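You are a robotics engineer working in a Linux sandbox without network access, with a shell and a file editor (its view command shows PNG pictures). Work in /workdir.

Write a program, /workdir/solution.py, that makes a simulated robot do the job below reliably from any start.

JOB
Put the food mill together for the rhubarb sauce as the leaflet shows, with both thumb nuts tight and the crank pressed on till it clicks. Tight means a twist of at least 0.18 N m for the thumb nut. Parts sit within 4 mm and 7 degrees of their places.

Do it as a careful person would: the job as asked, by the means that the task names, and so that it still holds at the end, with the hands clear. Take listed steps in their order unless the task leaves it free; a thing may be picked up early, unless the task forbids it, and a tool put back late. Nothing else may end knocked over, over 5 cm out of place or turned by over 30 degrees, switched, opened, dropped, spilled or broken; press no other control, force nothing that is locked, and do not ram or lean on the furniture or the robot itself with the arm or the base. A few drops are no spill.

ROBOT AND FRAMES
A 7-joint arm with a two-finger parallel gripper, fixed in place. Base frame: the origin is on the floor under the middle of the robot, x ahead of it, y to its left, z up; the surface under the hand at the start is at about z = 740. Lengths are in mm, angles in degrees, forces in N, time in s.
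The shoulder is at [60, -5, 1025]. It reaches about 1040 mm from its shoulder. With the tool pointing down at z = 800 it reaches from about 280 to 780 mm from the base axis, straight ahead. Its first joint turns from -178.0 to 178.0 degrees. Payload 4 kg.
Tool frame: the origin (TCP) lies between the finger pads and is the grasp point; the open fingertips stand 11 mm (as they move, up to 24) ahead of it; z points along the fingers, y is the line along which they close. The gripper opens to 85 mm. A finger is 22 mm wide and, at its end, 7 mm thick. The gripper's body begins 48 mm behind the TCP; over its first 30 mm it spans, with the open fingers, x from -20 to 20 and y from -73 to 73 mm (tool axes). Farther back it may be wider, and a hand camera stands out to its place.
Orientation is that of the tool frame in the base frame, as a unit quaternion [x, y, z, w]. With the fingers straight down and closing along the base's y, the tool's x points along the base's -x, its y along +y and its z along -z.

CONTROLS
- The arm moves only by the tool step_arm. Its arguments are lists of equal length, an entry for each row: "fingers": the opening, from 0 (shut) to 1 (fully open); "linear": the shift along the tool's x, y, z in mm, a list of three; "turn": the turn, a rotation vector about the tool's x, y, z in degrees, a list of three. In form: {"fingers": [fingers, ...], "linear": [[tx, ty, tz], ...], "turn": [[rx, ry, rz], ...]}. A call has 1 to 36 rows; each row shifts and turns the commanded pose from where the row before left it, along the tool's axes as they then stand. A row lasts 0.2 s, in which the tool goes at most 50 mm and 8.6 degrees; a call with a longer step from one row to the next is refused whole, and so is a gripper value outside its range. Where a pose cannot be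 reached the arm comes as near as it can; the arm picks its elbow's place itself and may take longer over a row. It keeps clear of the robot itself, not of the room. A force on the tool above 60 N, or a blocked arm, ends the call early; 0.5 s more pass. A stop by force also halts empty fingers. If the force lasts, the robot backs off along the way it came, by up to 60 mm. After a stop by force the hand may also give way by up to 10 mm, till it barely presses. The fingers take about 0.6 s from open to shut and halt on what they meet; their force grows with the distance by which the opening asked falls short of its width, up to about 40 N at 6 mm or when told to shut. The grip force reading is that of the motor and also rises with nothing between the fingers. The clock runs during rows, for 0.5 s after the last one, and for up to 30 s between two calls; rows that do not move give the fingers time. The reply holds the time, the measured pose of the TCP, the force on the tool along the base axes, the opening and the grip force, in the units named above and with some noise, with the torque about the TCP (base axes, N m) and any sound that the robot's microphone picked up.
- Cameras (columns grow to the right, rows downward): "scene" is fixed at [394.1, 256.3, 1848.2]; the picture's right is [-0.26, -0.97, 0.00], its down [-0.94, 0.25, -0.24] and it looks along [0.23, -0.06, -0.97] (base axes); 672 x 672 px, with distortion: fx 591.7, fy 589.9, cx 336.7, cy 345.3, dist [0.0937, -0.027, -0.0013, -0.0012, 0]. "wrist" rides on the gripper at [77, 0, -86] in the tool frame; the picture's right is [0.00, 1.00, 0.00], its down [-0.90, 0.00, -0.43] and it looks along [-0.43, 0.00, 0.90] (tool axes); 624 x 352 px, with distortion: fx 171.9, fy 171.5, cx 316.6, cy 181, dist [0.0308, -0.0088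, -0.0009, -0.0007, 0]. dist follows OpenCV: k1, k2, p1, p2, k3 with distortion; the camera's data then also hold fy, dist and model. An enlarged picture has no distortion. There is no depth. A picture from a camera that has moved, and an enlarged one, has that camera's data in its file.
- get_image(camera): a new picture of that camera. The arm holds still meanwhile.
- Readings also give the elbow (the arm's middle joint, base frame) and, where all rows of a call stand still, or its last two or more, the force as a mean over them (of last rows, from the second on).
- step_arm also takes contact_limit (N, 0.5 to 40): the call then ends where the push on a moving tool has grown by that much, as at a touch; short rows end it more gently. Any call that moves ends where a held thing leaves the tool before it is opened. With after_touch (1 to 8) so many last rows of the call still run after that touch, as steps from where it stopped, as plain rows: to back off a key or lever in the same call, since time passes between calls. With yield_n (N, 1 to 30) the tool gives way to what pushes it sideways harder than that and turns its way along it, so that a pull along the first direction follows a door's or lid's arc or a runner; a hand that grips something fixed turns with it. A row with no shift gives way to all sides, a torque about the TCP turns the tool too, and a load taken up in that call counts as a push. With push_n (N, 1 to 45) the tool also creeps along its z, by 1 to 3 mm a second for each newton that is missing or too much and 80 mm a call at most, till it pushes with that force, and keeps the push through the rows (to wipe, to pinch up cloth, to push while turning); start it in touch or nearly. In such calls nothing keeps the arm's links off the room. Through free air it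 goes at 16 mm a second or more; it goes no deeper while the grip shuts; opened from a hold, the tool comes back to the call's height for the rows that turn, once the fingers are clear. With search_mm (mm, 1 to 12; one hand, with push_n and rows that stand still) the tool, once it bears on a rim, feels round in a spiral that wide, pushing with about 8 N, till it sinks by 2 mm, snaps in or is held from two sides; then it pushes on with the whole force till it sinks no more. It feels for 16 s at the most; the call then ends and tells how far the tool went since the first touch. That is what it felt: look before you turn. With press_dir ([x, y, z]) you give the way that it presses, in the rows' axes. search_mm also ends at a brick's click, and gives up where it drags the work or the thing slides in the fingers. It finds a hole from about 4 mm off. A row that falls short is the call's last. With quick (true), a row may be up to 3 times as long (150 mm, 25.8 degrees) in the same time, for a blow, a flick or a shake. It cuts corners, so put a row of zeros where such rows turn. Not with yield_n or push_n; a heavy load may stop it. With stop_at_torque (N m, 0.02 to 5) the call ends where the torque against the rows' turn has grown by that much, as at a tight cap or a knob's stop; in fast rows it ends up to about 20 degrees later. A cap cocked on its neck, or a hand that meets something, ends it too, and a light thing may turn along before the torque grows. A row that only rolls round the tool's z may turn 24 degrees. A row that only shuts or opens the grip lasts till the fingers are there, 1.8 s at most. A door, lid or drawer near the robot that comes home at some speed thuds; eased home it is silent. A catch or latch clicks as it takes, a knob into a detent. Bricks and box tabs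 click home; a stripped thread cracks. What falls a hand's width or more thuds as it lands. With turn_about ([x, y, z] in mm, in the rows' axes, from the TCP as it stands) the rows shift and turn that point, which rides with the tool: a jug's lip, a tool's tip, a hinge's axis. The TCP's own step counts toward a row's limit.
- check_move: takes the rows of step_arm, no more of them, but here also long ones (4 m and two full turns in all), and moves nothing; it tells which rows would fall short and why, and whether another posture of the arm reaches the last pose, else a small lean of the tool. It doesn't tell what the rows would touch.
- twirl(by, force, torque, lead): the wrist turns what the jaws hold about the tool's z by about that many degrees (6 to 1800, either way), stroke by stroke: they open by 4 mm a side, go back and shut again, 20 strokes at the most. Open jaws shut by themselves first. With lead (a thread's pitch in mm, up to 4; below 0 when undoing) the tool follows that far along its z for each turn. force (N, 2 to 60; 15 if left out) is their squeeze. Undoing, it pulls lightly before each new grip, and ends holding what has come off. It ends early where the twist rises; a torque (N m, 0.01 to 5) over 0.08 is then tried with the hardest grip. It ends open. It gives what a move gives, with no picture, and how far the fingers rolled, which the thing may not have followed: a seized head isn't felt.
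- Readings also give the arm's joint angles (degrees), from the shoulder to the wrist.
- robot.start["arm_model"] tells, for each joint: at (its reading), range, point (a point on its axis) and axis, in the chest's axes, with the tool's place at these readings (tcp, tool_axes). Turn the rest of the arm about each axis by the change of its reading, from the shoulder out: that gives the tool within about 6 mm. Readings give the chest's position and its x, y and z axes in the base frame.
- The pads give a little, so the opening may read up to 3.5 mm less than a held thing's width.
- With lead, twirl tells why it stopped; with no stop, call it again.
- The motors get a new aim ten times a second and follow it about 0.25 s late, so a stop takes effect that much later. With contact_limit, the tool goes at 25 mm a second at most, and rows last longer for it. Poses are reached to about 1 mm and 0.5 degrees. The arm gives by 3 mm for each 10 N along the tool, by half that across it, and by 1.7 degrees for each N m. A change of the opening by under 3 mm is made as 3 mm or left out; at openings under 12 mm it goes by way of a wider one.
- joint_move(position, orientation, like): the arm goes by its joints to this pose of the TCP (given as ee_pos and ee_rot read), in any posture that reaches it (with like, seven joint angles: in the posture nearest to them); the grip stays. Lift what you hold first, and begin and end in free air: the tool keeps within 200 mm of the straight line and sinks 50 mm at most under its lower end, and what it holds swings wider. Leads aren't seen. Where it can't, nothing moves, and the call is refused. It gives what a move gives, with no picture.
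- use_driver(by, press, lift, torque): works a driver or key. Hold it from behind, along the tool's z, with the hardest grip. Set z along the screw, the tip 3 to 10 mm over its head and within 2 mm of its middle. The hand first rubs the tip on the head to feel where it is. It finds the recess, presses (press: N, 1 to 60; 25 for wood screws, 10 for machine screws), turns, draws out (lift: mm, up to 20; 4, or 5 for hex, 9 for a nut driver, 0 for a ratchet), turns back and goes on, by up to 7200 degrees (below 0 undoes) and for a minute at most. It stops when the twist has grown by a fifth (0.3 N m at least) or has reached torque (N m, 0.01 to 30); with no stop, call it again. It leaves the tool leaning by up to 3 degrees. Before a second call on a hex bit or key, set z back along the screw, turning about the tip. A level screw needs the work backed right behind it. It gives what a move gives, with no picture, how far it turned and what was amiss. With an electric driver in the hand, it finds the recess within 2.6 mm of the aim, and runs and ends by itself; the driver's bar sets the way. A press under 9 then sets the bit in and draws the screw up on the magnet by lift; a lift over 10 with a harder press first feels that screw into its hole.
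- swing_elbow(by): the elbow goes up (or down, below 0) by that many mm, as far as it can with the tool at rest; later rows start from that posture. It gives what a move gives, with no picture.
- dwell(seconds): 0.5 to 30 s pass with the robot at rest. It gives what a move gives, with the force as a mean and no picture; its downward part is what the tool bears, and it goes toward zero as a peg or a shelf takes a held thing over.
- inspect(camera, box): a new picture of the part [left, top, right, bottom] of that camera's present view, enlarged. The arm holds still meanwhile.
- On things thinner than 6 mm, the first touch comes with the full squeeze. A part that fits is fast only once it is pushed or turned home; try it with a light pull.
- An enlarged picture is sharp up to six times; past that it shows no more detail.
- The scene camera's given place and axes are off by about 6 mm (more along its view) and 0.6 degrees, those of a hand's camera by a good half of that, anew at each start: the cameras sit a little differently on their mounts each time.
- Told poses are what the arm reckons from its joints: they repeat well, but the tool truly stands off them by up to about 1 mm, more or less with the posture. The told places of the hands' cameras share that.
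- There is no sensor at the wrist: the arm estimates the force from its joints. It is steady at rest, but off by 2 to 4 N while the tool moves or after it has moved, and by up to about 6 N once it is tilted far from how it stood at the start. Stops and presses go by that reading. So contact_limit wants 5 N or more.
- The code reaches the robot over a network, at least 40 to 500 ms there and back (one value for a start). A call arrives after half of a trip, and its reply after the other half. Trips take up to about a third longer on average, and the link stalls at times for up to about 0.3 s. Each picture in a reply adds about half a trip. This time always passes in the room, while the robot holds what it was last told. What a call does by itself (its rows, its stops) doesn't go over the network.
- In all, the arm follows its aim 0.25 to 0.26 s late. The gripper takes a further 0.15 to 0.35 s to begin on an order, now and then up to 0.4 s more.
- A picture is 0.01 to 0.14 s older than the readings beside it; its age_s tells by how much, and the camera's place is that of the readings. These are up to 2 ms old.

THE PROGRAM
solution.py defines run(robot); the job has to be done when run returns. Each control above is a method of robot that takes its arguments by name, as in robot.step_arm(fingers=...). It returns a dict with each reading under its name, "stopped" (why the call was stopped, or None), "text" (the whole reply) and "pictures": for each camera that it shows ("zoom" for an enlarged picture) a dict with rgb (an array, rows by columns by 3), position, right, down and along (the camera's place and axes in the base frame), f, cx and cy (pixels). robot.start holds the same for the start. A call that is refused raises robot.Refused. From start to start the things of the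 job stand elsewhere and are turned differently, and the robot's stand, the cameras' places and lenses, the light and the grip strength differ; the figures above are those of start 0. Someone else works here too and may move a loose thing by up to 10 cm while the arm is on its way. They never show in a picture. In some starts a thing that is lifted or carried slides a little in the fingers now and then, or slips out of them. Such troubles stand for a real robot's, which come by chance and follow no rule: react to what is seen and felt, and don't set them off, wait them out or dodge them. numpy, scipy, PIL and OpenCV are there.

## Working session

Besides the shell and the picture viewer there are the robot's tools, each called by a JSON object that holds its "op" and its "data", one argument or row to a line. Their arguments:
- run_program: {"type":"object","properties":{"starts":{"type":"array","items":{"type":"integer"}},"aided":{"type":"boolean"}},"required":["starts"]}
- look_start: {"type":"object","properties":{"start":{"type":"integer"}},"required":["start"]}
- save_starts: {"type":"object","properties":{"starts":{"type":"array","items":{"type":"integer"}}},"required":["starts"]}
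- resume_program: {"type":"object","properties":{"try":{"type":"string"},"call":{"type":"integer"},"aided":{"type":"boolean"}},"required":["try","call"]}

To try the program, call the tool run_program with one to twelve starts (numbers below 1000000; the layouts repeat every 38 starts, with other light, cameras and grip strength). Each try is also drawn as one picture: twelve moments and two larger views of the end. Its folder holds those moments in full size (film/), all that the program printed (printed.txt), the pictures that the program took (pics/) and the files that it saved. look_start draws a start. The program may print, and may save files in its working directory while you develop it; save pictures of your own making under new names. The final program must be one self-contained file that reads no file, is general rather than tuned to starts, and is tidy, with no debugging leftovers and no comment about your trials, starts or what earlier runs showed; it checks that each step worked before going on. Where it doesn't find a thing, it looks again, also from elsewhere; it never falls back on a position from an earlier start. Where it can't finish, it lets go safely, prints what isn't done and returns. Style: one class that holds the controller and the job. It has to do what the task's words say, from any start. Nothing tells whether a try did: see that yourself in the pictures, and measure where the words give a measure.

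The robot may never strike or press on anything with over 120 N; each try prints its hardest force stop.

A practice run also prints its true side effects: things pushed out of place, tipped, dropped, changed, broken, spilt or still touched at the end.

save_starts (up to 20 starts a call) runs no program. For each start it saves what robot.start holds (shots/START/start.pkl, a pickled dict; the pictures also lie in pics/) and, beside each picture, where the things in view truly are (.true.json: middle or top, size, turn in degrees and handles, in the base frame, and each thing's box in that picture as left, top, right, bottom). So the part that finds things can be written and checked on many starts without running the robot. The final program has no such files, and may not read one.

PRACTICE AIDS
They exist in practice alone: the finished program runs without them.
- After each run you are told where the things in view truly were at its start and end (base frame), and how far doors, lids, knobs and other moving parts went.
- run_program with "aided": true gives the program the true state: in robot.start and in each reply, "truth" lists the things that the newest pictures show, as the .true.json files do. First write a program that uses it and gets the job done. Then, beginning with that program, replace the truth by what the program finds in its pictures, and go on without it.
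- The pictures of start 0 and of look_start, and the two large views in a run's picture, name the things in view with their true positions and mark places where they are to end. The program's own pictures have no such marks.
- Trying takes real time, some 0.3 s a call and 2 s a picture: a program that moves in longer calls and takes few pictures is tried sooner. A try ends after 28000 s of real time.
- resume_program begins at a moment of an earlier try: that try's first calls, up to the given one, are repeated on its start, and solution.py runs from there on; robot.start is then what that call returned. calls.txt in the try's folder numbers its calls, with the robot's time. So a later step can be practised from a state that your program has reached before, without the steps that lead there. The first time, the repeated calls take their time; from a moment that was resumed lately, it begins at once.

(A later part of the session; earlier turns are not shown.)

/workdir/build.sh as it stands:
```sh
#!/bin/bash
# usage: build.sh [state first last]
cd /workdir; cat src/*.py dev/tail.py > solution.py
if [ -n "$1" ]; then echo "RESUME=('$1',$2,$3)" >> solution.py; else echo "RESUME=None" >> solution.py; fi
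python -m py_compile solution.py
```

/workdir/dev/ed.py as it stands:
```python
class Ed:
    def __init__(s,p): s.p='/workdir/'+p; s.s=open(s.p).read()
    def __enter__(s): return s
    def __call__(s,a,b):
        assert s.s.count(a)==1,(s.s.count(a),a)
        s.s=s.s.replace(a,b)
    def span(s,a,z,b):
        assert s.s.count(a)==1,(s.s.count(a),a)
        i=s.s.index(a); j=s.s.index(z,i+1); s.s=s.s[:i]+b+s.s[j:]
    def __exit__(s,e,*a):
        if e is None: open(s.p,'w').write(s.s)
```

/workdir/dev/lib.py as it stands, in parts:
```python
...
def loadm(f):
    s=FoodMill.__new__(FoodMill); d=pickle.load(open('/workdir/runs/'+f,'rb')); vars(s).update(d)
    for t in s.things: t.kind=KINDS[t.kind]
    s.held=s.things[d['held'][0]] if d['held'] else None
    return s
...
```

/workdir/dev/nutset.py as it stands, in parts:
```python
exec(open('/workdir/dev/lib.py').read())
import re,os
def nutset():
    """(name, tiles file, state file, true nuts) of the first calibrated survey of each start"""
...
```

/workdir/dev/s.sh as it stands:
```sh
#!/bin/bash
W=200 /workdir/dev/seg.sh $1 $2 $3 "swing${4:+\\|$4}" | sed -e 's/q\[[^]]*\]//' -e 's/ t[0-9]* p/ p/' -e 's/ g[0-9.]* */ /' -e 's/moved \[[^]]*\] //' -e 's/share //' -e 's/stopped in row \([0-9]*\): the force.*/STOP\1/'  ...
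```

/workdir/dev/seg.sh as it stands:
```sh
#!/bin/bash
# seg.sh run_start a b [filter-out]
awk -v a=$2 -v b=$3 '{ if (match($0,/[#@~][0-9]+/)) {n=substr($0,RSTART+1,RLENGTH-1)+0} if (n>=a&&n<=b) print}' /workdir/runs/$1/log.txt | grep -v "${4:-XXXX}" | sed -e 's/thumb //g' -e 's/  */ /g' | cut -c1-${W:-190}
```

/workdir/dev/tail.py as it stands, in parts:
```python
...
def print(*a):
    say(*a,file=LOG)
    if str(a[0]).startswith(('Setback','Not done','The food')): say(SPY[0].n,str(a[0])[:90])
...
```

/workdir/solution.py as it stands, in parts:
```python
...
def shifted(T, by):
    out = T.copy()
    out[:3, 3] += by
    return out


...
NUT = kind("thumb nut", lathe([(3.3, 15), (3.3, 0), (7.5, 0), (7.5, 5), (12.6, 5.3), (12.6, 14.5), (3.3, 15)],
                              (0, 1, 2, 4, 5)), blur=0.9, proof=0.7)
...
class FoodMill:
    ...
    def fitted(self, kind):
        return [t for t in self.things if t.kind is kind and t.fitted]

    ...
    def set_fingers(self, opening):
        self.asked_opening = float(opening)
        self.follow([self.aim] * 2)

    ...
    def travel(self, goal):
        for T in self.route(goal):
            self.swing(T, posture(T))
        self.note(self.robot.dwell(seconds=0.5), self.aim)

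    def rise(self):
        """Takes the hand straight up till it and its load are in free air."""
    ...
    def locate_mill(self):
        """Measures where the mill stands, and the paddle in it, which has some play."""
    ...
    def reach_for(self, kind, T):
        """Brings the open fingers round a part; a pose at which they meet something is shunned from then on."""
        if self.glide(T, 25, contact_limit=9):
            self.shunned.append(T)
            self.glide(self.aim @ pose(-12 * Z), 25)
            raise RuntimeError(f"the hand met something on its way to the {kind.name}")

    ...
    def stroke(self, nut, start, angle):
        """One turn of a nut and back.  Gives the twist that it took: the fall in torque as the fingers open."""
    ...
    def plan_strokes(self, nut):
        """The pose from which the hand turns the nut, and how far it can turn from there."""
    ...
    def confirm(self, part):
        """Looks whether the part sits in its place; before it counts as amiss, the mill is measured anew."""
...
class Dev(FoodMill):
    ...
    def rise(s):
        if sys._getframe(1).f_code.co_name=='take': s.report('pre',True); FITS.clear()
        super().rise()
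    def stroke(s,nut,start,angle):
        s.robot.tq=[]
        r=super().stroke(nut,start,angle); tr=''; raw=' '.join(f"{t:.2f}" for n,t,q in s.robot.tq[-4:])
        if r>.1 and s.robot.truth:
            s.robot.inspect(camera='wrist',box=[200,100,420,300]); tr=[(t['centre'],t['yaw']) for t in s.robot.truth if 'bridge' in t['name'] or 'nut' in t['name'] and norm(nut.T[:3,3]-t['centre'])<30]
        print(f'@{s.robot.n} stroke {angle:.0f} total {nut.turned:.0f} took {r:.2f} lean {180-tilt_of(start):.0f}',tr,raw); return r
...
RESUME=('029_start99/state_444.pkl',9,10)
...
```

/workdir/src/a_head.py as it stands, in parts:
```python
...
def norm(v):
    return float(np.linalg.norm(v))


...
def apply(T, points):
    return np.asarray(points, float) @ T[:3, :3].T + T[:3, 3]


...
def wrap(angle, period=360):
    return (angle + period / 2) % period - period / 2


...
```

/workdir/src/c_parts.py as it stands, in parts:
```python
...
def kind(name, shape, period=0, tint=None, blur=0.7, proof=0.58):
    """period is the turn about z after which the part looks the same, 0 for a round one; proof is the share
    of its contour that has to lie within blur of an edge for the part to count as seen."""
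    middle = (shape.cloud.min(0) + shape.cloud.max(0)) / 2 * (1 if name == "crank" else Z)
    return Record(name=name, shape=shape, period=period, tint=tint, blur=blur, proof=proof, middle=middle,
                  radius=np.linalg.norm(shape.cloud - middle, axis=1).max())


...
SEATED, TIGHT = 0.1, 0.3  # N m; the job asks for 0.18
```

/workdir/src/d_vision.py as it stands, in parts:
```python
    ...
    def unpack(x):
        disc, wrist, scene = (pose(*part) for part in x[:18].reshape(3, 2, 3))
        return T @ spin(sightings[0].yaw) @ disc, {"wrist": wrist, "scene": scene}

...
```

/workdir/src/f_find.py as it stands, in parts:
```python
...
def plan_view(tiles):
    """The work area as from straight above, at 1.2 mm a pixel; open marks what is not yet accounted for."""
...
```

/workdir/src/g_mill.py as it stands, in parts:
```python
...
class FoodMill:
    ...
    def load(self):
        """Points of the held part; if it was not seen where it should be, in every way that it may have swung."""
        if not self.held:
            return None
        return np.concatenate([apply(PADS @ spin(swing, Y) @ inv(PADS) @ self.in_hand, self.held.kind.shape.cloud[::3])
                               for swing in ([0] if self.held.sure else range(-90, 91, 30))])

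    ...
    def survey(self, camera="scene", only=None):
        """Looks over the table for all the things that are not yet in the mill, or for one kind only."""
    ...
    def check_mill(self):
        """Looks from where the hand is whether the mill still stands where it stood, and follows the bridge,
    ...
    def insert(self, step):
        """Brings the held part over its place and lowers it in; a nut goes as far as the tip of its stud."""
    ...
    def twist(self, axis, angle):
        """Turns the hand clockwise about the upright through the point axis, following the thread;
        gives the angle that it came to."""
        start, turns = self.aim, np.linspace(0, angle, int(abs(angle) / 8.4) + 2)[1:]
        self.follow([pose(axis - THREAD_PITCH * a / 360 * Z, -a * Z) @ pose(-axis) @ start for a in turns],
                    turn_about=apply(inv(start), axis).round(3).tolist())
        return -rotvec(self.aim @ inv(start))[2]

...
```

```bash
cd /workdir && dev/s.sh 029_start101 795 835 "measure paddle" | cut -c1-120; echo; grep -n "stroke \|Setback\|measure thumb" runs/029_start115/log.txt | grep "^[0-9]*:[@S]" | cut -d: -f2- | cut -c1-150 | sed -n 16,48p; echo;  dev/s.sh 029_start116 640 668 "measure paddle" | cut -c1-120; cat /tmp/st.txt
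```

```text
@800 measure nut 0.86 at [485.5 182.8 898.2] tilt 3.4 yaw 7.7 err [-1.5 -0.2 1.2] ttilt 0 tyaw 179
== begin 11 crank call 800 rt 1769 cpu 72
@808 measure bridge 0.79 at [480.6 255.8 885.8] tilt 0.0 yaw 94.8 err [-1.4 -0.2 -0.2] ttilt 0 tyaw -85
@814 measure crank 0.84 at [417.9 -55.6 760.6] tilt 80.7 yaw -3.4 err [-1.1 0.4 0.6] ttilt 81 tyaw -3
 #815 set_fingers p[354.6,-49.3,875.2] F[-0.3,0.2,1.1] w34.3 
 #819 reach_for p[441.3,-67.8,777.0] F[2.1,0.1,-0.2] w34.3 cont=9
 #820 set_fingers p[441.5,-68.6,777.0] F[2.7,0.0,-0.5] w21.6 
@820 pre crank 0.81 at [418.7 -55.8 760.6] tilt 80.7 yaw -3.4 err [-0.3 0.2 0.6] ttilt 81 tyaw -3
 #821 rise p[441.8,-64.1,809.4] F[0.4,-1.0,-1.6] w21.6 
@822 hold crank 0.82 at [419. -51.7 792.6] tilt 83.6 yaw -3.1 err [-1. -0.7 0.6] ttilt 81 tyaw -3
 ih [ 0.44 -0.04 0.36 0.16 -2.81 -0.22] pitch 55 bite 7 lean 26
Setback: the hand cannot reach there
 #823 rise p[441.6,-61.3,841.3] F[-0.4,0.2,-1.8] w21.6 
== begin 11 crank call 823 rt 1795 cpu 76
@835 measure bridge 0.79 at [480.6 255.7 885.8] tilt 0.0 yaw 94.8 err [-1.4 -0.3 -0.2] ttilt 0 tyaw -85

@550 stroke 120 total 1770 took 0.02 lean 0  0.02 0.19 0.17 0.13
@554 stroke 120 total 1890 took 0.03 lean 0  0.17 0.13 0.10 0.18
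@558 stroke 120 total 2010 took 0.02 lean 0  0.18 0.08 0.06 0.12
@562 stroke 120 total 2130 took 0.04 lean 0  0.15 0.19 0.15 0.18
@566 stroke 30 total 2160 took 0.01 lean 0  0.17 0.14 0.13 0.31
@571 stroke 30 total 2190 took 0.29 lean 0 [([625.0, 214.0, 886.0], -84.0), ([617.0, 289.0, 897.0], -123.0)] 0.32 0.30 0.01 -0.01
@576 stroke 18 total 2208 took 0.11 lean 0 [([625.0, 214.0, 886.0], -84.0), ([617.0, 289.0, 897.0], -126.0)] -0.09 0.15 0.04 0.08
@581 stroke 22 total 2230 took 0.21 lean 0 [([626.0, 214.0, 886.0], -85.0), ([618.0, 288.0, 897.0], -130.0)] 0.09 0.40 0.19 0.07
@586 stroke 26 total 2256 took 0.59 lean 0 [([626.0, 214.0, 886.0], -85.0), ([618.0, 288.0, 897.0], -133.0)] 0.14 0.64 0.05 0.23
@593 measure thumb nut share 0.86 at [617.  288.8 897.2] tilt 4.3 yaw 6.7 moved [2.1 4.3]  err [-1.   0.8  0.2] ttilt 0 tyaw -133
@608 measure thumb nut share 0.87 at [ 609.7 -192.7  756.5] tilt 1.0 yaw -1.1 moved [ 1.5 17.3]  err [-0.3  0.3  0.5] ttilt 0 tyaw -108
@643 measure thumb nut share 0.89 at [631.5 140.8 903.3] tilt 2.2 yaw -99.6 moved [0.4 2.2]  err [-0.5 -0.2  0.3] ttilt 0 tyaw 149
@651 stroke 120 total 210 took 0.01 lean 0  0.16 0.20 0.19 0.20
@655 stroke 120 total 330 took 0.06 lean 0  0.17 -0.12 -0.18 0.17
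@660 stroke 120 total 450 took 0.12 lean 0 [([626.0, 214.0, 886.0], -85.0), ([632.0, 141.0, 902.0], 150.0)] 0.12 0.07 -0.05 0.00
@664 stroke 14 total 464 took 0.02 lean 0  0.01 0.08 0.06 -0.06
@668 stroke 120 total 584 took -0.00 lean 0  -0.05 0.06 0.06 0.07
@672 stroke 120 total 704 took -0.00 lean 0  0.03 0.03 0.03 -0.14
@676 stroke 120 total 824 took 0.02 lean 0  -0.14 -0.01 -0.03 0.13
@680 stroke 120 total 944 took 0.01 lean 0  0.12 0.09 0.08 0.13
@684 stroke 120 total 1064 took -0.04 lean 0  0.12 0.37 0.41 0.16
@688 stroke 120 total 1184 took -0.09 lean 0  0.15 -0.15 -0.06 -0.03
@692 stroke 120 total 1304 took 0.00 lean 0  -0.01 0.06 0.06 -0.09
@696 stroke 120 total 1424 took 0.03 lean 0  -0.09 0.02 -0.01 -0.11
@700 stroke 120 total 1544 took -0.01 lean 0  0.14 -0.02 -0.01 0.16
@705 stroke 120 total 1664 took 0.30 lean 0 [([627.0, 214.0, 886.0], -85.0), ([632.0, 141.0, 899.0], 23.0)] 0.17 0.08 -0.22 -0.02
@712 measure thumb nut share 0.87 at [631.5 141.  898.8] tilt 0.9 yaw 6.1 moved [0.5 0.9]  err [-0.5  0.  -0.2] ttilt 0 tyaw 23
Setback: the thumb nut is not down on the bridge
@727 measure thumb nut share 0.88 at [631.5 141.2 898.5] tilt 2.6 yaw 5.4 moved [1.2 2.6]  err [-0.5  0.2 -0.5] ttilt 0 tyaw 23
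@735 stroke 120 total 1859 took 0.02 lean 0  0.18 0.19 0.17 0.02
@739 stroke 120 total 1979 took 0.00 lean 0  0.00 0.21 0.21 0.04
@743 stroke 120 total 2099 took 0.06 lean 0  0.05 -0.04 -0.10 -0.08
@747 stroke 61 total 2160 took 0.02 lean 0  0.04 0.07 0.05 0.05

 #640 reach_for p[539.5,-263.4,768.0] F[-2.7,-0.5,0.4] w38.1 cont=9
 #641 set_fingers p[539.5,-263.3,768.1] F[-2.7,-0.5,0.3] w23.7 
@641 pre nut 0.85 at [ 539. -268.3 747.9] tilt 0.0 yaw -178.5 err [ 1. -0.3 -0.1] ttilt 0 tyaw 121
 #642 rise p[539.3,-263.7,800.4] F[-2.9,-1.8,0.8] w23.7 
@643 hold nut 0.78 at [ 539.5 -269. 778.5] tilt 0.0 yaw -177.5 err [ 0.5 -0. -1.5] ttilt 1 tyaw 116
 ih [ 0.2 0.02 2.28 -0.07 0.13 -0.1 ] pitch 15 bite 6 lean 15
@651 mill bridge 0.68 at [692.5 153.4 886. ] tilt 0.0 yaw -166.1 err [-0.5 -0.6 0. ] ttilt 0 tyaw 14
@652 hold nut 0.85 at [765.4 171.9 925.8] tilt 0.3 yaw -31.1 err [ 0.4 -1.1 -2.2] ttilt 1 tyaw -98
 ih [ 0.2 0.02 2.28 -0.07 0.13 -0.1 ] pitch 15 bite 6 lean 15
@661 hold nut 0.87 at [651.3 -99.7 795. ] tilt 0.2 yaw 179.9 err [ 0.3 0.3 -1. ] ttilt 1 tyaw 113
 ih [ 0.2 0.01 2.29 -0.07 0.15 -0.1 ] pitch 15 bite 6 lean 15
 #662 set_down p[651.0,-94.8,781.6] F[-2.0,-2.1,1.0] w23.7 cont=7
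 #663 set_down p[651.1,-94.5,776.6] F[-1.5,-0.8,0.8] w23.7 cont=7
 #664 set_fingers p[651.1,-94.5,776.6] F[-1.6,-0.8,1.0] w36.8 
 #665 rise p[651.4,-94.6,808.5] F[-2.3,-0.2,1.1] w36.8 
Setback: the nut slid in the fingers on its way
 #666 rise p[651.5,-94.0,840.7] F[-1.6,-0.3,1.0] w36.8 
== begin 10 nut call 666 rt 1418 cpu 68
start76 1.28 1.17 | start77 1.26 1.26 | start78 MISS spring 11 MISS thumb nut 14 1.26 | start79 1.25 1.13 | start80 1.27 1.29 | start81 unsure sieve disc 0.60 1.16 1.29 | start82 1.24 1.27 | start83 1.23 1.21 | start84 1.26 1.26 unsure crank 1.07 | start85 MISS sieve disc 999 MISS paddle 999 MISS spring 999 MISS thumb nut 667 MISS thumb nut 642 MISS crank 999 | start86 1.21 1.21 | start87 1.20 1.22 | start88 1.29 1.30 | start89 1.27 1.23 | start90 unsure sieve disc 0.62 1.33 MISS thumb nut 17 | start91 1.23 1.16 | start92 unsure sieve disc 0.64 1.30 1.36 | start93 1.27 1.24 | start94 1.29 1.25 | start95 1.24 1.24 | 
real	4m28.330s
user	4m30.886s
sys	0m5.466s
```

```bash
cd /workdir && cat > dev/t4.py <<'E'
__name__='x'; exec(open('/workdir/dev/nutset.py').read())
for name,f,st,tr in nutset():
    if name.split('start')[1] not in sys.argv[1:]: continue
    print(name,f)
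    s=loadm(st); tiles=[unpack(v) for v in pickle.load(open(f,'rb'))]
    s.park=lambda:0; s.tiles=lambda c:tiles; s.refuted=[]; s.things=[]; s.reply=dict(s.reply,ee_pos=[40,340,1060]); s.survey()
    for t in s.things: print(t.kind.name,apply(t.T,t.kind.middle).round(),round(t.merit,2))
    cv2.imwrite('/tmp/a.png',plan_view(tiles).rgb[:,:,::-1])
E
python3 dev/t4.py 85; grep survey runs/027_start85/log.txt | cut -c1-500 | head -3
cat > dev/t5.py <<'E'
import re,glob,numpy as np
ends=[];false=[]
for f in sorted(glob.glob('runs/02[5-9]_start*/log.txt')):
    seq=[]
    for l in open(f):
        m=re.match(r'@\d+ stroke (\d+) total (\d+) took (\S+)',l)
        if m: seq.append(tuple(map(float,m.groups())))
        elif seq and l.startswith(('@','S')):
            ends.append((f[5:-8],seq[-3:])); false+=[s[2] for s in seq if s[1]<1900]; seq=[]
print(len(ends),len(false),np.sort(false)[-12:],np.sort([e[1][-1][2] for e in ends]).round(2))
for n,e in ends:
    if len(e)<2 or e[-2][2]<=.1: print(n,e)
E
python3 dev/t5.py
```

```text
027_start85 /workdir/runs/027_start85/v/0060_tiles.pkl
leaflet [751.  79. 875.] 0.86
parts board [ 516. -192.  752.] 0.89
pan board [509. 416. 753.] 0.58
stand [516.  94. 755.] 0.74
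pan [597. 449. 783.] 0.77
bowl [378. 490. 771.] 0.89
bridge [ 636. -189.  759.] 0.9
leg [409. 306. 791.] 0.88
leg [458. 312. 790.] 0.87
leg [508. 317. 791.] 0.86
thumb nut [784. 299. 757.] 0.64
thumb nut [898. 257. 757.] 0.6
@16 survey leaflet 0.91 [752  75] t1; board 0.88 [ 509 -194] t0; board 0.58 [501 415] t0; stand 0.74 [509  92] t0; pan 0.77 [590 448] t0; bowl 0.87 [372 488] t0; disc 0.78 [ 526 -197] t1; bridge 0.90 [ 631 -193] t0; paddle 1.27 [356 -91] t0; leg 0.88 [404 303] t0; leg 0.87 [453 309] t0; leg 0.85 [503 314] t0; crank 1.18 [ 562 -307] t81; spring 1.18 [ 329 -288] t73; nut 1.24 [ 343 -207] t46; nut 1.20 [ 411 -232] t0;
@60 survey leaflet 0.86 [751  79] t0; board 0.89 [ 516 -192] t0; board 0.58 [509 416] t0; stand 0.74 [516  94] t0; pan 0.77 [597 449] t0; bowl 0.89 [378 490] t0; disc 0.78 [ 532 -193] t1; bridge 0.89 [ 639 -192] t1; paddle 1.26 [363 -89] t0; leg 0.88 [409 306] t0; leg 0.87 [458 312] t0; leg 0.86 [508 317] t0; crank 1.19 [ 569 -304] t81; spring 1.15 [ 335 -284] t73; nut 1.24 [ 349 -203] t46; nut 1.19 [ 417 -227] t1;
105 1570 [0.17 0.17 0.18 0.18 0.19 0.19 0.19 0.19 0.23 0.25 0.26 0.3 ] [0.29 0.3  0.3  0.3  0.3  0.31 0.31 0.31 0.31 0.31 0.31 0.31 0.31 0.32
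 0.32 0.32 0.33 0.33 0.33 0.33 0.33 0.33 0.34 0.34 0.34 0.34 0.34 0.34
 0.34 0.35 0.35 0.35 0.35 0.36 0.36 0.36 0.36 0.36 0.36 0.36 0.36 0.37
 0.37 0.37 0.38 0.38 0.38 0.38 0.38 0.38 0.38 0.38 0.38 0.38 0.39 0.39
 0.39 0.4  0.41 0.41 0.41 0.42 0.42 0.42 0.43 0.43 0.43 0.43 0.43 0.44
 0.44 0.45 0.45 0.45 0.46 0.46 0.46 0.46 0.46 0.47 0.47 0.47 0.47 0.48
 0.49 0.49 0.49 0.49 0.5  0.51 0.51 0.51 0.51 0.51 0.51 0.52 0.54 0.55
 0.55 0.56 0.59 0.59 0.63 0.72 0.74]
025_start76 [(120.0, 2038.0, -0.05), (120.0, 2158.0, -0.03), (30.0, 2188.0, 0.43)]
025_start81 [(120.0, 2130.0, -0.01), (30.0, 2160.0, 0.08), (30.0, 2190.0, 0.36)]
025_start82 [(30.0, 2190.0, 0.3), (18.0, 2208.0, 0.06), (30.0, 2238.0, 0.36)]
025_start82 [(120.0, 2130.0, 0.01), (30.0, 2160.0, 0.05), (30.0, 2190.0, 0.32)]
025_start83 [(120.0, 2130.0, -0.01), (30.0, 2160.0, 0.03), (30.0, 2190.0, 0.38)]
026_start56 [(120.0, 2130.0, 0.02), (30.0, 2160.0, 0.0), (30.0, 2190.0, 0.38)]
026_start79 [(120.0, 2130.0, -0.03), (30.0, 2160.0, 0.02), (30.0, 2190.0, 0.31)]
026_start89 [(120.0, 2130.0, 0.01), (30.0, 2160.0, 0.06), (30.0, 2190.0, 0.31)]
026_start92 [(120.0, 2130.0, -0.0), (30.0, 2160.0, 0.06), (30.0, 2190.0, 0.47)]
026_start93 [(120.0, 2130.0, -0.03), (30.0, 2160.0, 0.08), (30.0, 2190.0, 0.45)]
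026_start94 [(120.0, 2130.0, 0.07), (30.0, 2160.0, 0.08), (30.0, 2190.0, 0.41)]
026_start94 [(30.0, 2220.0, -0.01), (30.0, 2250.0, 0.1), (18.0, 2268.0, 0.34)]
027_start21 [(120.0, 2024.0, -0.04), (120.0, 2144.0, -0.02), (30.0, 2174.0, 0.38)]
027_start23 [(120.0, 2130.0, -0.05), (30.0, 2160.0, 0.01), (30.0, 2190.0, 0.3)]
027_start24 [(120.0, 2130.0, -0.01), (30.0, 2160.0, 0.09), (30.0, 2190.0, 0.39)]
027_start24 [(120.0, 2130.0, 0.04), (30.0, 2160.0, 0.07), (30.0, 2190.0, 0.46)]
027_start26 [(120.0, 2158.0, 0.01), (30.0, 2188.0, 0.02), (30.0, 2218.0, 0.31)]
027_start81 [(30.0, 2174.0, 0.05), (30.0, 2204.0, -0.01), (30.0, 2234.0, 0.3)]
027_start85 [(30.0, 2174.0, 0.03), (30.0, 2204.0, 0.04), (30.0, 2234.0, 0.31)]
027_start93 [(120.0, 2130.0, 0.01), (30.0, 2160.0, 0.04), (30.0, 2190.0, 0.36)]
028_start114 [(120.0, 2130.0, 0.01), (30.0, 2160.0, 0.04), (30.0, 2190.0, 0.36)]
028_start23 [(120.0, 2024.0, -0.15), (120.0, 2144.0, 0.01), (30.0, 2174.0, 0.35)]
028_start23 [(30.0, 2346.0, 0.01), (30.0, 2376.0, -0.0), (30.0, 2406.0, 0.47)]
028_start27 [(30.0, 2250.0, 0.28), (18.0, 2268.0, 0.03), (30.0, 2298.0, 0.46)]
028_start59 [(18.0, 2178.0, 0.11), (22.0, 2200.0, 0.09), (30.0, 2230.0, 0.38)]
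028_start62 [(120.0, 2130.0, -0.02), (30.0, 2160.0, 0.03), (30.0, 2190.0, 0.34)]
028_start63 [(30.0, 2160.0, 0.05), (30.0, 2190.0, 0.01), (30.0, 2220.0, 0.38)]
028_start64 [(120.0, 2038.0, 0.0), (120.0, 2158.0, 0.08), (30.0, 2188.0, 0.43)]
028_start65 [(30.0, 2380.0, 0.25), (38.0, 2418.0, -0.15), (30.0, 2448.0, 0.41)]
029_start101 [(18.0, 2178.0, -0.03), (30.0, 2208.0, 0.09), (30.0, 2238.0, 0.33)]
029_start102 [(120.0, 2130.0, 0.01), (30.0, 2160.0, 0.09), (30.0, 2190.0, 0.38)]
029_start102 [(120.0, 2130.0, 0.01), (30.0, 2160.0, 0.08), (30.0, 2190.0, 0.33)]
029_start115 [(120.0, 1424.0, 0.03), (120.0, 1544.0, -0.01), (120.0, 1664.0, 0.3)]
029_start115 [(30.0, 2190.0, -0.0), (30.0, 2220.0, -0.3), (30.0, 2250.0, 0.38)]
029_start116 [(120.0, 2130.0, 0.03), (30.0, 2160.0, 0.08), (30.0, 2190.0, 0.36)]
029_start116 [(120.0, 2144.0, 0.01), (30.0, 2174.0, 0.02), (30.0, 2204.0, 0.36)]
029_start96 [(120.0, 2038.0, -0.03), (120.0, 2158.0, -0.02), (30.0, 2188.0, 0.59)]
029_start96 [(120.0, 2144.0, 0.0), (30.0, 2174.0, 0.01), (30.0, 2204.0, 0.72)]
029_start97 [(120.0, 2130.0, 0.01), (30.0, 2160.0, 0.09), (30.0, 2190.0, 0.49)]
029_start98 [(120.0, 2130.0, 0.02), (30.0, 2160.0, 0.07), (30.0, 2190.0, 0.37)]
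```

View /tmp/a.png

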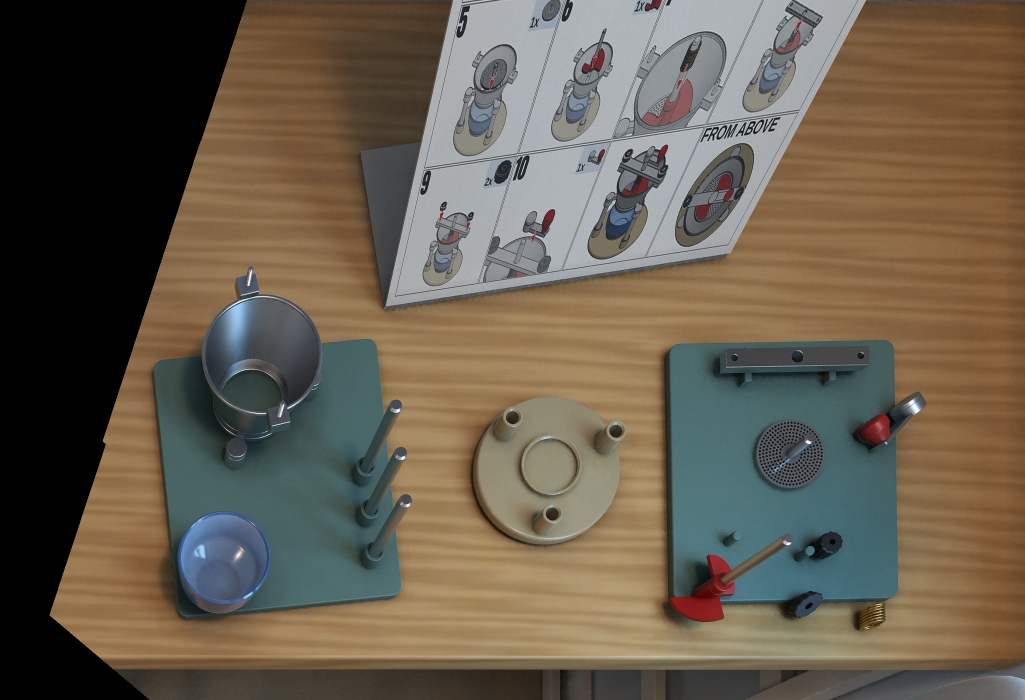

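```bash
cd /workdir && cat > dev/t5.py <<'E'
import re,glob,numpy as np
w=lambda a:(a+180)%360-180
for f in sorted(glob.glob('runs/02[89]_start*/log.txt')):
    seq=[];y0=None
    for l in open(f):
        m=re.match(r'@\d+ stroke (\d+) total (\d+) took (\S+) lean (\d+) (\[.*\])?',l)
        if m:
            tr=eval(m[5]) if m[5] else []
            seq.append((int(m[1]),int(m[2]),float(m[3]),tr,int(m[4])))
        elif l.startswith('@') and 'measure thumb' in l and 'tyaw' in l:
            if seq: print(f[14:-8],'L',seq[0][4],' '.join(f"{s[1]-2160}:{s[2]:.2f}"+(f"({w(y0-s[3][1][1]+s[3][0][1]-b0+90):.0f})" if len(s[3])==2 else '') for s in seq if s[1]>2140).replace('0.','.')); seq=[]
            y0=float(l.split('tyaw')[1])
        elif 'bridge' in l and 'tyaw' in l: b0=float(l.split('tyaw')[1])
E
python3 dev/t5.py
```

```text
114 L 30 -16:-.10 14:.11(-49) 32:.09 62:.02 92:.25(10) 114:.01 144:.12(20) 170:.25(27) 200:.33(36)
114 L 0 0:.04 30:.36(19)
119 L 0 -16:.05 14:.16(2) 32:.23(11) 54:.31(28)
119 L 0 0:.07 30:.19(4) 48:.30(14) 70:.46(24)
23 L 0 -16:.01 14:.35(2)
23 L 10 0:-.05 30:.07 60:.25(47) 78:.12(47) 100:.03 130:.19(47) 156:-.05 186:.01 216:-.00 246:.47(77)
27 L 40 0:.05 30:.04 60:.03 90:.28(10) 108:.03 138:.46(11)
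27 L 0 0:.12(-2) 18:.36(12)
58 L 25 0:.01 30:.02 60:-.01 90:.25(5) 108:.27(12) 130:.35(22)
58 L 0 0:.04 30:.24(4) 48:.25(13) 70:.38(20)
59 L 0 0:.11(-5) 18:.16(8) 40:.56(24)
59 L 15 0:.12(-4) 18:.11(0) 40:.09 70:.38(10)
60 L 0 0:.01 30:.24(21) 48:.27(27) 70:.28(30) 96:.22(33) 126:.47(36)
60 L 0 0:.13(-1) 18:.21(12) 40:.28(18) 66:.37(22)
61 L 0 0:.07 30:.29(5) 48:.15(12) 70:.25(29) 96:.39(41)
61 L 10 -16:.02 14:.19(1) 32:.19(10) 54:.33(19)
62 L 0 0:.03 30:.34(18)
62 L 0 -16:-.02 14:.12(2) 32:.30(5)
63 L 0 0:.05 30:.01 60:.38(24)
63 L 0 -16:.02 14:.15(2) 32:.42(15)
64 L 5 -2:.08 28:.43(21)
64 L 0 0:-.02 30:.20(24) 48:.23(28) 70:.08 100:.06 130:.13(49) 156:.44(68)
65 L 40 0:.06 30:.30(14) 48:.14(16) 70:.21(21) 96:.18(25) 126:-.01 156:.12(27) 190:.10 220:.25(32) 258:-.15 288:.41(39)
101 L 0 0:.14(-11) 18:-.03 48:.09 78:.33(26)
101 L 0 0:.00 30:.13(2) 48:.22(14) 70:.51(28)
102 L 5 0:.09 30:.38(15)
102 L 0 0:.08 30:.33(17)
103 L 40 -2:-.08 28:.05 58:.00 88:.26(-4) 106:.43(4)
103 L 0 -2:.06 28:.15(15) 46:.42(27)
115 L 0 0:.01 30:.29(17) 48:.11(20) 70:.21(23) 96:.59(26)
115 L 0 
115 L 0 0:.02 30:-.00 60:-.30 90:.38(-129)
116 L 0 0:.08 30:.36(17)
116 L 20 -16:.01 14:.02 44:.36(8)
65 L 40 -2:-.02 28:.14(2) 46:.21(6) 68:.26(9) 94:.34(12)
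65 L 0 0:.02 30:.14(3) 48:.46(14)
96 L 25 -2:-.02 28:.59(8)
96 L 0 -16:.00 14:.01 44:.72(27)
97 L 0 0:.09 30:.49(24)
97 L 15 0:.09 30:.16(8) 48:.23(11) 70:.19(15) 96:.28(30) 126:.45(43)
98 L 0 0:.10(-2) 18:.29(11) 40:.49(27)
98 L 0 0:.07 30:.37(23)
```

```bash
cd /workdir && grep "begin 1[01]" runs/029_start98/log.txt; N=$(grep "begin 11" runs/029_start98/log.txt | head -1 | awk '{print $6}'); echo $N; ./build.sh 029_start98/state_$N.pkl 9 10 && cat >> solution.py <<'E'
def run(robot):
    m=Dev(robot,RESUME[0])
    m.locate_mill()
    for nut in m.fitted(NUT):
        m.confirm(nut)
        start,sweep=m.plan_strokes(nut)
        m.set_fingers(37); m.travel(shifted(start,30*Z)); m.reach_for(NUT,start)
        for a in (25,25,25,30,30,30,40,40,40,40,40,40): m.stroke(nut,start,a)
        m.rise()
    m.locate_mill()
E
```

```text
== begin 10 thumb nut call 617 rt 1361 cpu 91
== begin 10 thumb nut call 662 rt 1416 cpu 100
== begin 11 crank call 813 rt 1870 cpu 105
813
```

{"op": "resume_program", "data": {
  "try": "029_start98",
  "call": 813,
  "aided": true
}}

```text
start 98: the program ran to its end; ended at 1699 s after 151 calls; force stops 0; side effects: none; picture: runs/032_start98/film.png
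truly, at the start (base frame, mm): mill stand middle [613.0, 250.0, 755.0], turned -165.0 degrees; mill leg middle [490.0, 410.0, 790.0], turned 90.0 degrees; mill leg middle [540.0, 410.0, 790.0], turned 90.0 degrees; mill leg middle [590.0, 410.0, 790.0], turned 90.0 degrees; sauce bowl middle [485.0, 616.0, 771.0], turned -36.0 degrees; mill pan middle [688.0, 632.0, 784.0], turned -41.0 degrees; sieve disc middle [583.0, 43.0, 759.0], turned 23.0 degrees; mill paddle middle [437.0, 49.0, 793.0], turned -9.0 degrees; mill spring middle [584.0, -65.0, 759.0], turned -152.0 degrees; mill bridge middle [710.0, -36.0, 759.0], turned -90.0 degrees; thumb nut middle [561.0, -136.0, 756.0], turned 118.0 degrees; thumb nut middle [501.0, -58.0, 755.0], turned -129.0 degrees; mill crank middle [628.0, -135.0, 760.0], turned 156.0 degrees; mill parts board middle [590.0, -36.0, 750.0], turned -90.0 degrees
truly, at the end (base frame, mm): mill stand middle [613.0, 250.0, 755.0], turned -165.0 degrees; mill leg middle [545.0, 268.0, 794.0], turned -4.0 degrees; mill leg middle [662.0, 300.0, 794.0], turned 14.0 degrees; sauce bowl middle [614.0, 250.0, 775.0], turned -142.0 degrees; mill pan middle [619.0, 256.0, 861.0], turned -45.0 degrees; sieve disc middle [612.0, 250.0, 840.0], turned 69.0 degrees; mill paddle middle [612.0, 250.0, 877.0], turned 127.0 degrees; mill spring middle [611.0, 250.0, 871.0], turned -127.0 degrees; mill bridge middle [612.0, 250.0, 886.0], turned 136.0 degrees; thumb nut middle [665.0, 198.0, 897.0], turned 111.0 degrees; thumb nut middle [561.0, 303.0, 897.0], turned -114.0 degrees; mill crank middle [628.0, -135.0, 760.0], turned 156.0 degrees; mill parts board middle [590.0, -36.0, 750.0], turned -90.0 degrees; mill pan board middle [600.0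, 510.0, 751.0], turned -90.0 degrees; food mill leaflet middle [934.0, 257.0, 873.0], turned -108.0 degrees
```

```bash
cd /workdir && grep "^@\|heard\|Setb" runs/032_start98/log.txt | cut -c1-170 | sed 's/\.0\b//g'
```

```text
@821 measure bridge share 0.74 at [610.9 251.1 885.8] tilt 0 yaw 135.8 moved [2.7 0.3]  err [-1.1  1.1 -0.2] ttilt 0 tyaw 136
@821 measure paddle share 0.87 at [611.1 250.7 877.3] tilt 0 yaw -52.9 moved [0.6 9.3]  err [0.1 0.7 0.3] ttilt 0 tyaw 127
@827 measure thumb nut share 0.84 at [665.  198.6 897.2] tilt 3.4 yaw -0.5 moved [1.5 3.4]  err [-0.   0.6  0.2] ttilt 0 tyaw 134
@836 stroke 25 total 2225 took 0.58 lean 0 [([612, 250, 886], 136), ([665, 198, 897], 127)] -0.03 0.63 0.05 0.01
@841 stroke 25 total 2250 took 0.57 lean 0 [([611, 250, 886], 136), ([665, 198, 897], 126)] 0.02 0.53 -0.04 0.09
@846 stroke 25 total 2275 took 0.55 lean 0 [([612, 250, 886], 136), ([665, 198, 897], 126)] 0.08 0.55 0.00 0.13
@851 stroke 30 total 2305 took 0.42 lean 0 [([612, 250, 886], 136), ([665, 198, 897], 125)] 0.09 0.57 0.15 -0.03
@856 stroke 30 total 2335 took 0.47 lean 0 [([612, 250, 886], 136), ([665, 198, 897], 125)] -0.14 0.49 0.02 -0.09
@861 stroke 30 total 2365 took 0.53 lean 0 [([612, 250, 886], 136), ([665, 198, 897], 124)] -0.14 0.48 -0.05 -0.09
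@866 stroke 40 total 2405 took 0.53 lean 0 [([612, 250, 886], 136), ([665, 198, 897], 124)] -0.07 0.49 -0.04 0.04
@871 stroke 40 total 2445 took 0.56 lean 0 [([612, 250, 886], 136), ([665, 198, 897], 113)] 0.02 0.50 -0.06 0.04
@876 stroke 40 total 2485 took 0.63 lean 0 [([612, 250, 886], 136), ([665, 198, 897], 112)] 0.09 0.55 -0.08 -0.09
@881 stroke 40 total 2525 took 0.51 lean 0 [([612, 250, 886], 136), ([665, 198, 897], 112)] -0.09 0.49 -0.02 0.06
@886 stroke 40 total 2565 took 0.65 lean 0 [([612, 250, 886], 136), ([665, 197, 897], 111)] -0.04 0.67 0.02 -0.04
@891 stroke 40 total 2605 took 0.62 lean 0 [([612, 250, 886], 136), ([665, 198, 897], 111)] 0.01 0.60 -0.02 0.08
@899 measure thumb nut share 0.86 at [560.  302.1 897.3] tilt 2.6 yaw 2.3 moved [2.2 2.6]  err [-0.   0.1  0.3] ttilt 0 tyaw -90
@908 stroke 25 total 2215 took 0.11 lean 0 [([612, 250, 886], 136), ([560, 302, 897], -90)] 0.01 0.16 0.05 -0.03
@912 stroke 25 total 2240 took -0.00 lean 0  -0.01 0.05 0.05 -0.02
@917 stroke 25 total 2265 took 0.13 lean 0 [([612, 250, 886], 136), ([560, 303, 897], -91)] -0.02 0.12 -0.01 0.03
@921 stroke 30 total 2295 took -0.00 lean 0  0.03 0.05 0.05 0.02
@925 stroke 30 total 2325 took 0.02 lean 0  0.05 0.02 0.00 -0.04
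@929 stroke 30 total 2355 took -0.00 lean 0  -0.07 0.03 0.03 -0.05
@934 stroke 40 total 2395 took 0.11 lean 0 [([611, 246, 887], 132), ([563, 302, 897], -105)] 0.01 0.06 -0.05 -0.01
@938 stroke 40 total 2435 took -0.01 lean 0  -0.01 -0.09 -0.08 -0.05
@943 stroke 40 total 2475 took 0.19 lean 0 [([612, 251, 886], 135), ([561, 303, 897], -113)] -0.02 0.18 -0.01 -0.01
@947 stroke 40 total 2515 took 0.09 lean 0  -0.06 0.12 0.03 -0.06
@951 stroke 40 total 2555 took 0.08 lean 0  -0.05 0.19 0.11 -0.06
@955 stroke 40 total 2595 took 0.10 lean 0  -0.11 0.14 0.04 -0.08
@964 measure bridge share 0.75 at [612.  251.1 885.8] tilt 0 yaw 135.7 moved [1.1 0.1]  err [ 0.   1.1 -0.2] ttilt 0 tyaw 136
@964 measure paddle share 0.91 at [611.5 250.3 877.3] tilt 0 yaw -52.8 moved [0.8 0.3]  err [-0.5  0.3  0.3] ttilt 0 tyaw 127
```

```bash
cd /workdir && cat > dev/t6.py <<'E'
exec(open('/workdir/dev/lib.py').read())
out=[]
for d in sorted(glob.glob('runs/02[05-9]_start*')):
    fs=sorted(glob.glob(d+'/v/*_measure.pkl'))
    st=None;row=[]
    for f in fs[:2]+fs[-5:]:
        tr=pickle.load(open(f,'rb'))[5]
        for t in tr:
            if t['name']=='mill stand': st=t
        b=[t for t in tr if t['name']=='mill bridge' and t['centre'][2]>870]
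        if b and st: row.append((norm(np.subtract(b[0]['centre'],st['centre'])[:2]),wrap(b[0]['yaw']-st['yaw'],60)))
    if row: out.append(f"{d[5:8]}_{d[14:]} {row[0][0]:.1f}/{row[0][1]:.0f}>{row[-1][0]:.1f}/{row[-1][1]:.0f}")
print(' | '.join(out))
E
python3 dev/t6.py; ls runs/029_start98; tail -3 runs/029_start98/calls.txt
```

```text
020_38 1.0/1>0.0/1 | 020_44 1.4/1>1.0/0 | 020_45 1.0/0>1.0/1 | 020_49 1.0/0>1.0/0 | 020_50 1.4/0>1.4/0 | 020_51 1.0/0>0.0/0 | 020_52 1.4/-1>1.0/-1 | 020_53 2.0/0>1.0/0 | 020_54 0.0/0>1.0/0 | 020_55 0.0/1>1.0/1 | 020_56 1.4/0>1.4/0 | 020_57 1.4/0>1.4/0 | 025_76 1.0/0>2.0/0 | 025_77 1.0/0>1.0/0 | 025_78 1.0/1>1.0/1 | 025_79 0.0/0>0.0/0 | 025_80 1.0/1>1.0/1 | 025_81 1.0/0>1.0/0 | 025_82 2.0/0>2.0/0 | 025_83 1.0/0>1.0/0 | 025_84 0.0/0>1.0/0 | 025_85 1.0/0>1.0/0 | 025_86 1.0/0>1.0/0 | 025_87 0.0/0>1.0/0 | 026_56 1.4/0>1.4/0 | 026_79 1.0/0>1.0/0 | 026_88 1.0/0>1.0/0 | 026_89 1.0/0>1.4/0 | 026_90 1.4/-1>1.4/-1 | 026_91 1.0/0>1.0/0 | 026_92 1.4/1>1.4/1 | 026_93 1.0/1>1.0/1 | 026_94 1.4/0>1.4/0 | 026_95 2.2/-1>2.2/-1 | 027_20 1.4/0>1.4/0 | 027_21 1.0/1>1.0/1 | 027_22 1.4/0>1.0/0 | 027_23 1.0/1>1.0/1 | 027_24 2.0/0>1.0/0 | 027_25 0.0/0>0.0/0 | 027_26 0.0/0>0.0/0 | 027_81 1.0/0>1.0/0 | 027_85 1.0/0>1.0/0 | 027_92 1.4/0>2.2/0 | 027_93 2.0/0>1.0/0 | 028_114 1.0/1>1.0/1 | 028_119 1.4/0>1.4/0 | 028_23 0.0/0>1.0/0 | 028_27 0.0/1>0.0/1 | 028_58 1.0/1>1.0/0 | 028_59 0.0/1>0.0/1 | 028_60 1.4/-1>1.4/-1 | 028_61 1.0/0>1.0/0 | 028_62 1.0/0>1.0/0 | 028_63 0.0/-1>0.0/-1 | 028_64 1.4/1>1.4/1 | 028_65 1.4/1>1.4/1 | 029_101 1.4/0>1.4/0 | 029_102 0.0/0>0.0/0 | 029_103 1.4/0>1.4/0 | 029_115 1.4/0>1.4/0 | 029_116 0.0/0>1.0/1 | 029_59 15.1/-1>15.1/-1 | 029_65 1.4/1>1.4/1 | 029_96 2.0/0>2.0/0 | 029_97 1.0/0>1.0/0 | 029_98 1.0/1>1.0/1 | 029_99 1.0/1>0.0/0
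calls.txt
film
film.png
log.txt
pics
printed.txt
solution.py
state_112.pkl
state_148.pkl
state_187.pkl
state_223.pkl
state_266.pkl
state_307.pkl
state_347.pkl
state_387.pkl
state_427.pkl
state_471.pkl
state_617.pkl
state_662.pkl
state_72.pkl
state_813.pkl
v
910 1641.8 s joint_move
911 1644.4 s joint_move
912 1645.7 s dwell
```

```bash
cd /workdir && dev/s.sh 032_start98 830 872 "^@" | grep -v "w36\|w37\|w38" | cut -c1-90;  dev/s.sh 032_start98 902 956 "^@" | grep -v "w36\|w37\|w38"| cut -c1-90; dev/s.sh 029_start98 790 810 "^@" | grep -v "w36\|w37\|w38"| cut -c1-90
```

```text
 #832 set_fingers p[664.9,198.7,918.8] F[-0.5,1.3,1.0] w24.9 
 #833 twist p[664.2,196.5,918.8] F[-1.8,-2.1,4.2] w24.0 
 #837 set_fingers p[664.8,198.7,918.4] F[-0.6,0.9,1.0] w25.3 
 #838 twist p[664.5,196.9,918.9] F[-2.1,-1.2,0.5] w24.0 
 #842 set_fingers p[665.0,198.5,918.6] F[-0.9,1.8,1.7] w25.3 
 #843 twist p[664.4,196.9,919.0] F[0.1,-2.4,3.1] w24.0 
 #847 set_fingers p[664.9,198.6,918.2] F[-1.0,1.8,1.1] w25.3 
 #848 twist p[664.6,196.4,918.8] F[-1.8,-1.6,2.9] w24.4 
 #852 set_fingers p[665.0,198.5,918.3] F[1.0,0.4,1.2] w25.5 
 #853 twist p[664.9,196.9,918.9] F[0.1,-1.6,1.0] w24.4 
 #857 set_fingers p[665.2,198.8,918.7] F[0.9,1.2,1.9] w25.5 
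 #858 twist p[664.5,197.1,919.0] F[-1.2,-4.2,0.2] w24.4 
 #862 set_fingers p[664.8,198.5,918.6] F[-0.2,-0.1,0.1] w25.5 
 #863 twist p[665.3,196.2,919.3] F[1.0,-2.1,3.5] w25.3 
 #867 set_fingers p[664.9,198.5,918.5] F[0.9,1.1,2.0] w25.5 
 #868 twist p[664.4,196.6,919.3] F[-2.4,-2.1,2.1] w24.4 
 #872 set_fingers p[664.7,198.3,918.3] F[0.3,2.0,1.9] w25.3 
 #904 set_fingers p[559.9,302.1,918.6] F[-1.0,1.3,3.8] w25.5 
 #905 twist p[559.8,302.4,919.0] F[-0.1,0.9,0.5] w24.0 
 #909 set_fingers p[559.8,302.3,918.4] F[0.7,2.2,1.7] w25.5 
 #910 twist p[559.6,302.3,918.8] F[0.0,1.4,1.3] w24.0 
 #913 set_fingers p[559.7,302.1,918.7] F[-1.0,0.9,1.4] w25.5 
 #914 twist p[559.8,302.3,918.9] F[-0.7,0.9,0.1] w24.0 
 #918 set_fingers p[559.9,302.1,918.3] F[-0.6,1.1,0.5] w25.5 
 #919 twist p[559.4,302.2,918.4] F[0.4,0.8,1.6] w23.5 
 #922 set_fingers p[560.0,302.1,918.8] F[-0.3,0.6,1.6] w25.3 
 #923 twist p[560.1,302.2,919.0] F[1.0,2.3,2.0] w24.4 
 #926 set_fingers p[559.7,302.3,919.1] F[0.7,-0.3,0.3] w25.3 
 #927 twist p[560.0,301.8,919.0] F[-1.6,0.7,2.9] w24.9 
 #930 set_fingers p[560.2,302.3,918.8] F[0.1,1.2,2.0] w25.3 
 #931 twist p[560.0,302.5,919.1] F[0.2,3.6,1.3] w23.5 
 ~934 truth new nut [661.0, 190.0, 898.0] 107.0 0
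 #935 set_fingers p[560.1,302.3,918.9] F[1.4,-0.3,2.5] w24.4 
 #936 twist p[559.9,301.5,918.8] F[0.8,1.2,1.2] w24.0 
 #939 set_fingers p[560.1,302.1,918.3] F[0.1,0.1,0.7] w24.0 
 #940 twist p[559.0,302.9,918.3] F[-0.9,3.7,1.3] w25.3 
 #944 set_fingers p[559.8,302.0,918.6] F[-0.6,1.5,0.2] w24.0 
 #945 twist p[559.3,302.5,918.7] F[-1.4,2.0,1.7] w25.3 
 #948 set_fingers p[559.9,301.7,919.1] F[-0.1,1.0,1.5] w24.4 
 #949 twist p[559.1,302.7,918.9] F[-1.8,4.5,2.5] w25.3 
 #952 set_fingers p[560.0,302.2,918.6] F[-1.8,1.0,1.5] w24.0 
 #953 twist p[558.9,302.8,918.8] F[-0.8,3.1,2.9] w25.3 
 #790 set_fingers p[560.0,301.1,918.6] F[0.6,1.2,2.0] w23.5 
 #791 twist p[560.2,301.4,918.2] F[1.0,1.8,1.7] w23.5 
 #794 set_fingers p[560.2,301.3,918.4] F[-0.1,1.4,2.3] w25.3 
 #795 twist p[560.3,301.5,918.3] F[0.1,1.0,0.9] w25.3 
 #798 set_fingers p[560.5,301.0,918.9] F[-1.2,2.1,1.4] w25.3 
 #799 twist p[560.1,301.5,918.9] F[1.2,1.3,1.2] w25.3 
 #802 set_fingers p[560.2,301.2,918.4] F[1.4,1.0,0.6] w24.0 
 #803 twist p[560.9,302.2,919.0] F[1.5,0.9,1.2] w24.0 
```

```bash
cd /workdir && python3 - <<'E'
import sys; sys.path.insert(0,'/workdir/dev')
from ed import Ed
with Ed('src/g_mill.py') as e:
    e('''        """Runs the nut down to the level in long strokes, then goes on in short ones till it takes the full twist."""
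''','''        """Runs the nut down to the level in long strokes, then goes on in short ones till it takes the full twist.
        As that reading is coarse, two more strokes follow, and further ones if they leave the legs leaning."""
''')
    e("""            if taken > TIGHT - 0.01 * np.clip(hard - 3, 0, 6):
                return self.rise()
        raise RuntimeError("the thumb nut does not come tight")
""","""            if taken > TIGHT - 0.01 * np.clip(hard - 3, 0, 6) and angle <= SHORT_STROKE:
                break
        else:
            raise RuntimeError("the thumb nut does not come tight")
        for extra in range(5):
            self.stroke(nut, start, SHORT_STROKE - 5)
            if extra and self.check_mill():
                break
        self.rise()
""")
    e("""            taken = self.stroke(nut, start, min(14 + 4 * hard, 40) if taken > SEATED else np.clip(left, 30, sweep))
""","""            angle = min(25 + 4 * hard, SHORT_STROKE) if taken > SEATED else np.clip(abs(left), 30, sweep)
            taken = self.stroke(nut, start, angle)
""")
    e("21 if angle > 45 else 0","21 if angle > SHORT_STROKE else 0")
with Ed('src/c_parts.py') as e:
    e("SEATED, TIGHT =","SHORT_STROKE = 45  # strokes up to this angle are made with the hardest grip\nSEATED, TIGHT =")
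E
python3 - <<'E'
import re,glob,numpy as np
n=0
for f in sorted(glob.glob('/workdir/runs/02[5-9]_start*/log.txt')):
    for l in open(f):
        m=re.match(r'@\d+ stroke (\d+) total (\d+) took (\S+) lean (\d+) (\[.*\])?',l)
        if m and m[5]:
            tr=eval(m[5])
            if len(tr)==2:
                n+=1; d=np.linalg.norm(np.subtract(tr[0][0],b)[:2])
                if d>2.3: print(f[14:-8],l[:150])
        elif 'measure bridge' in l and 'err' in l:
            b=np.array(re.search(r'at \[(.*?)\]',l)[1].split(),float)-np.array(re.search(r'err \[(.*?)\]',l)[1].split(),float)
print(n)
E
```

```text
025_start86 @823 stroke 30 total 2174 took 0.23 lean 0 [([708.0, 198.0, 887.0], 42.0), ([651.0, 149.0, 897.0], -113.0)] 0.14 0.27 0.04 -0.06

028_start65 @720 stroke 18 total 2208 took 0.14 lean 40 [([726.0, 247.0, 887.0], -180.0), ([800.0, 247.0, 897.0], -113.0)] 0.03 0.12 0.00 0.11

029_start115 @571 stroke 30 total 2190 took 0.29 lean 0 [([625.0, 214.0, 886.0], -84.0), ([617.0, 289.0, 897.0], -123.0)] 0.32 0.30 0.01 -0.01

029_start115 @576 stroke 18 total 2208 took 0.11 lean 0 [([625.0, 214.0, 886.0], -84.0), ([617.0, 289.0, 897.0], -126.0)] -0.09 0.15 0.04 0.08

029_start115 @581 stroke 22 total 2230 took 0.21 lean 0 [([626.0, 214.0, 886.0], -85.0), ([618.0, 288.0, 897.0], -130.0)] 0.09 0.40 0.19 0.07

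029_start115 @586 stroke 26 total 2256 took 0.59 lean 0 [([626.0, 214.0, 886.0], -85.0), ([618.0, 288.0, 897.0], -133.0)] 0.14 0.64 0.05 0.23

284
```

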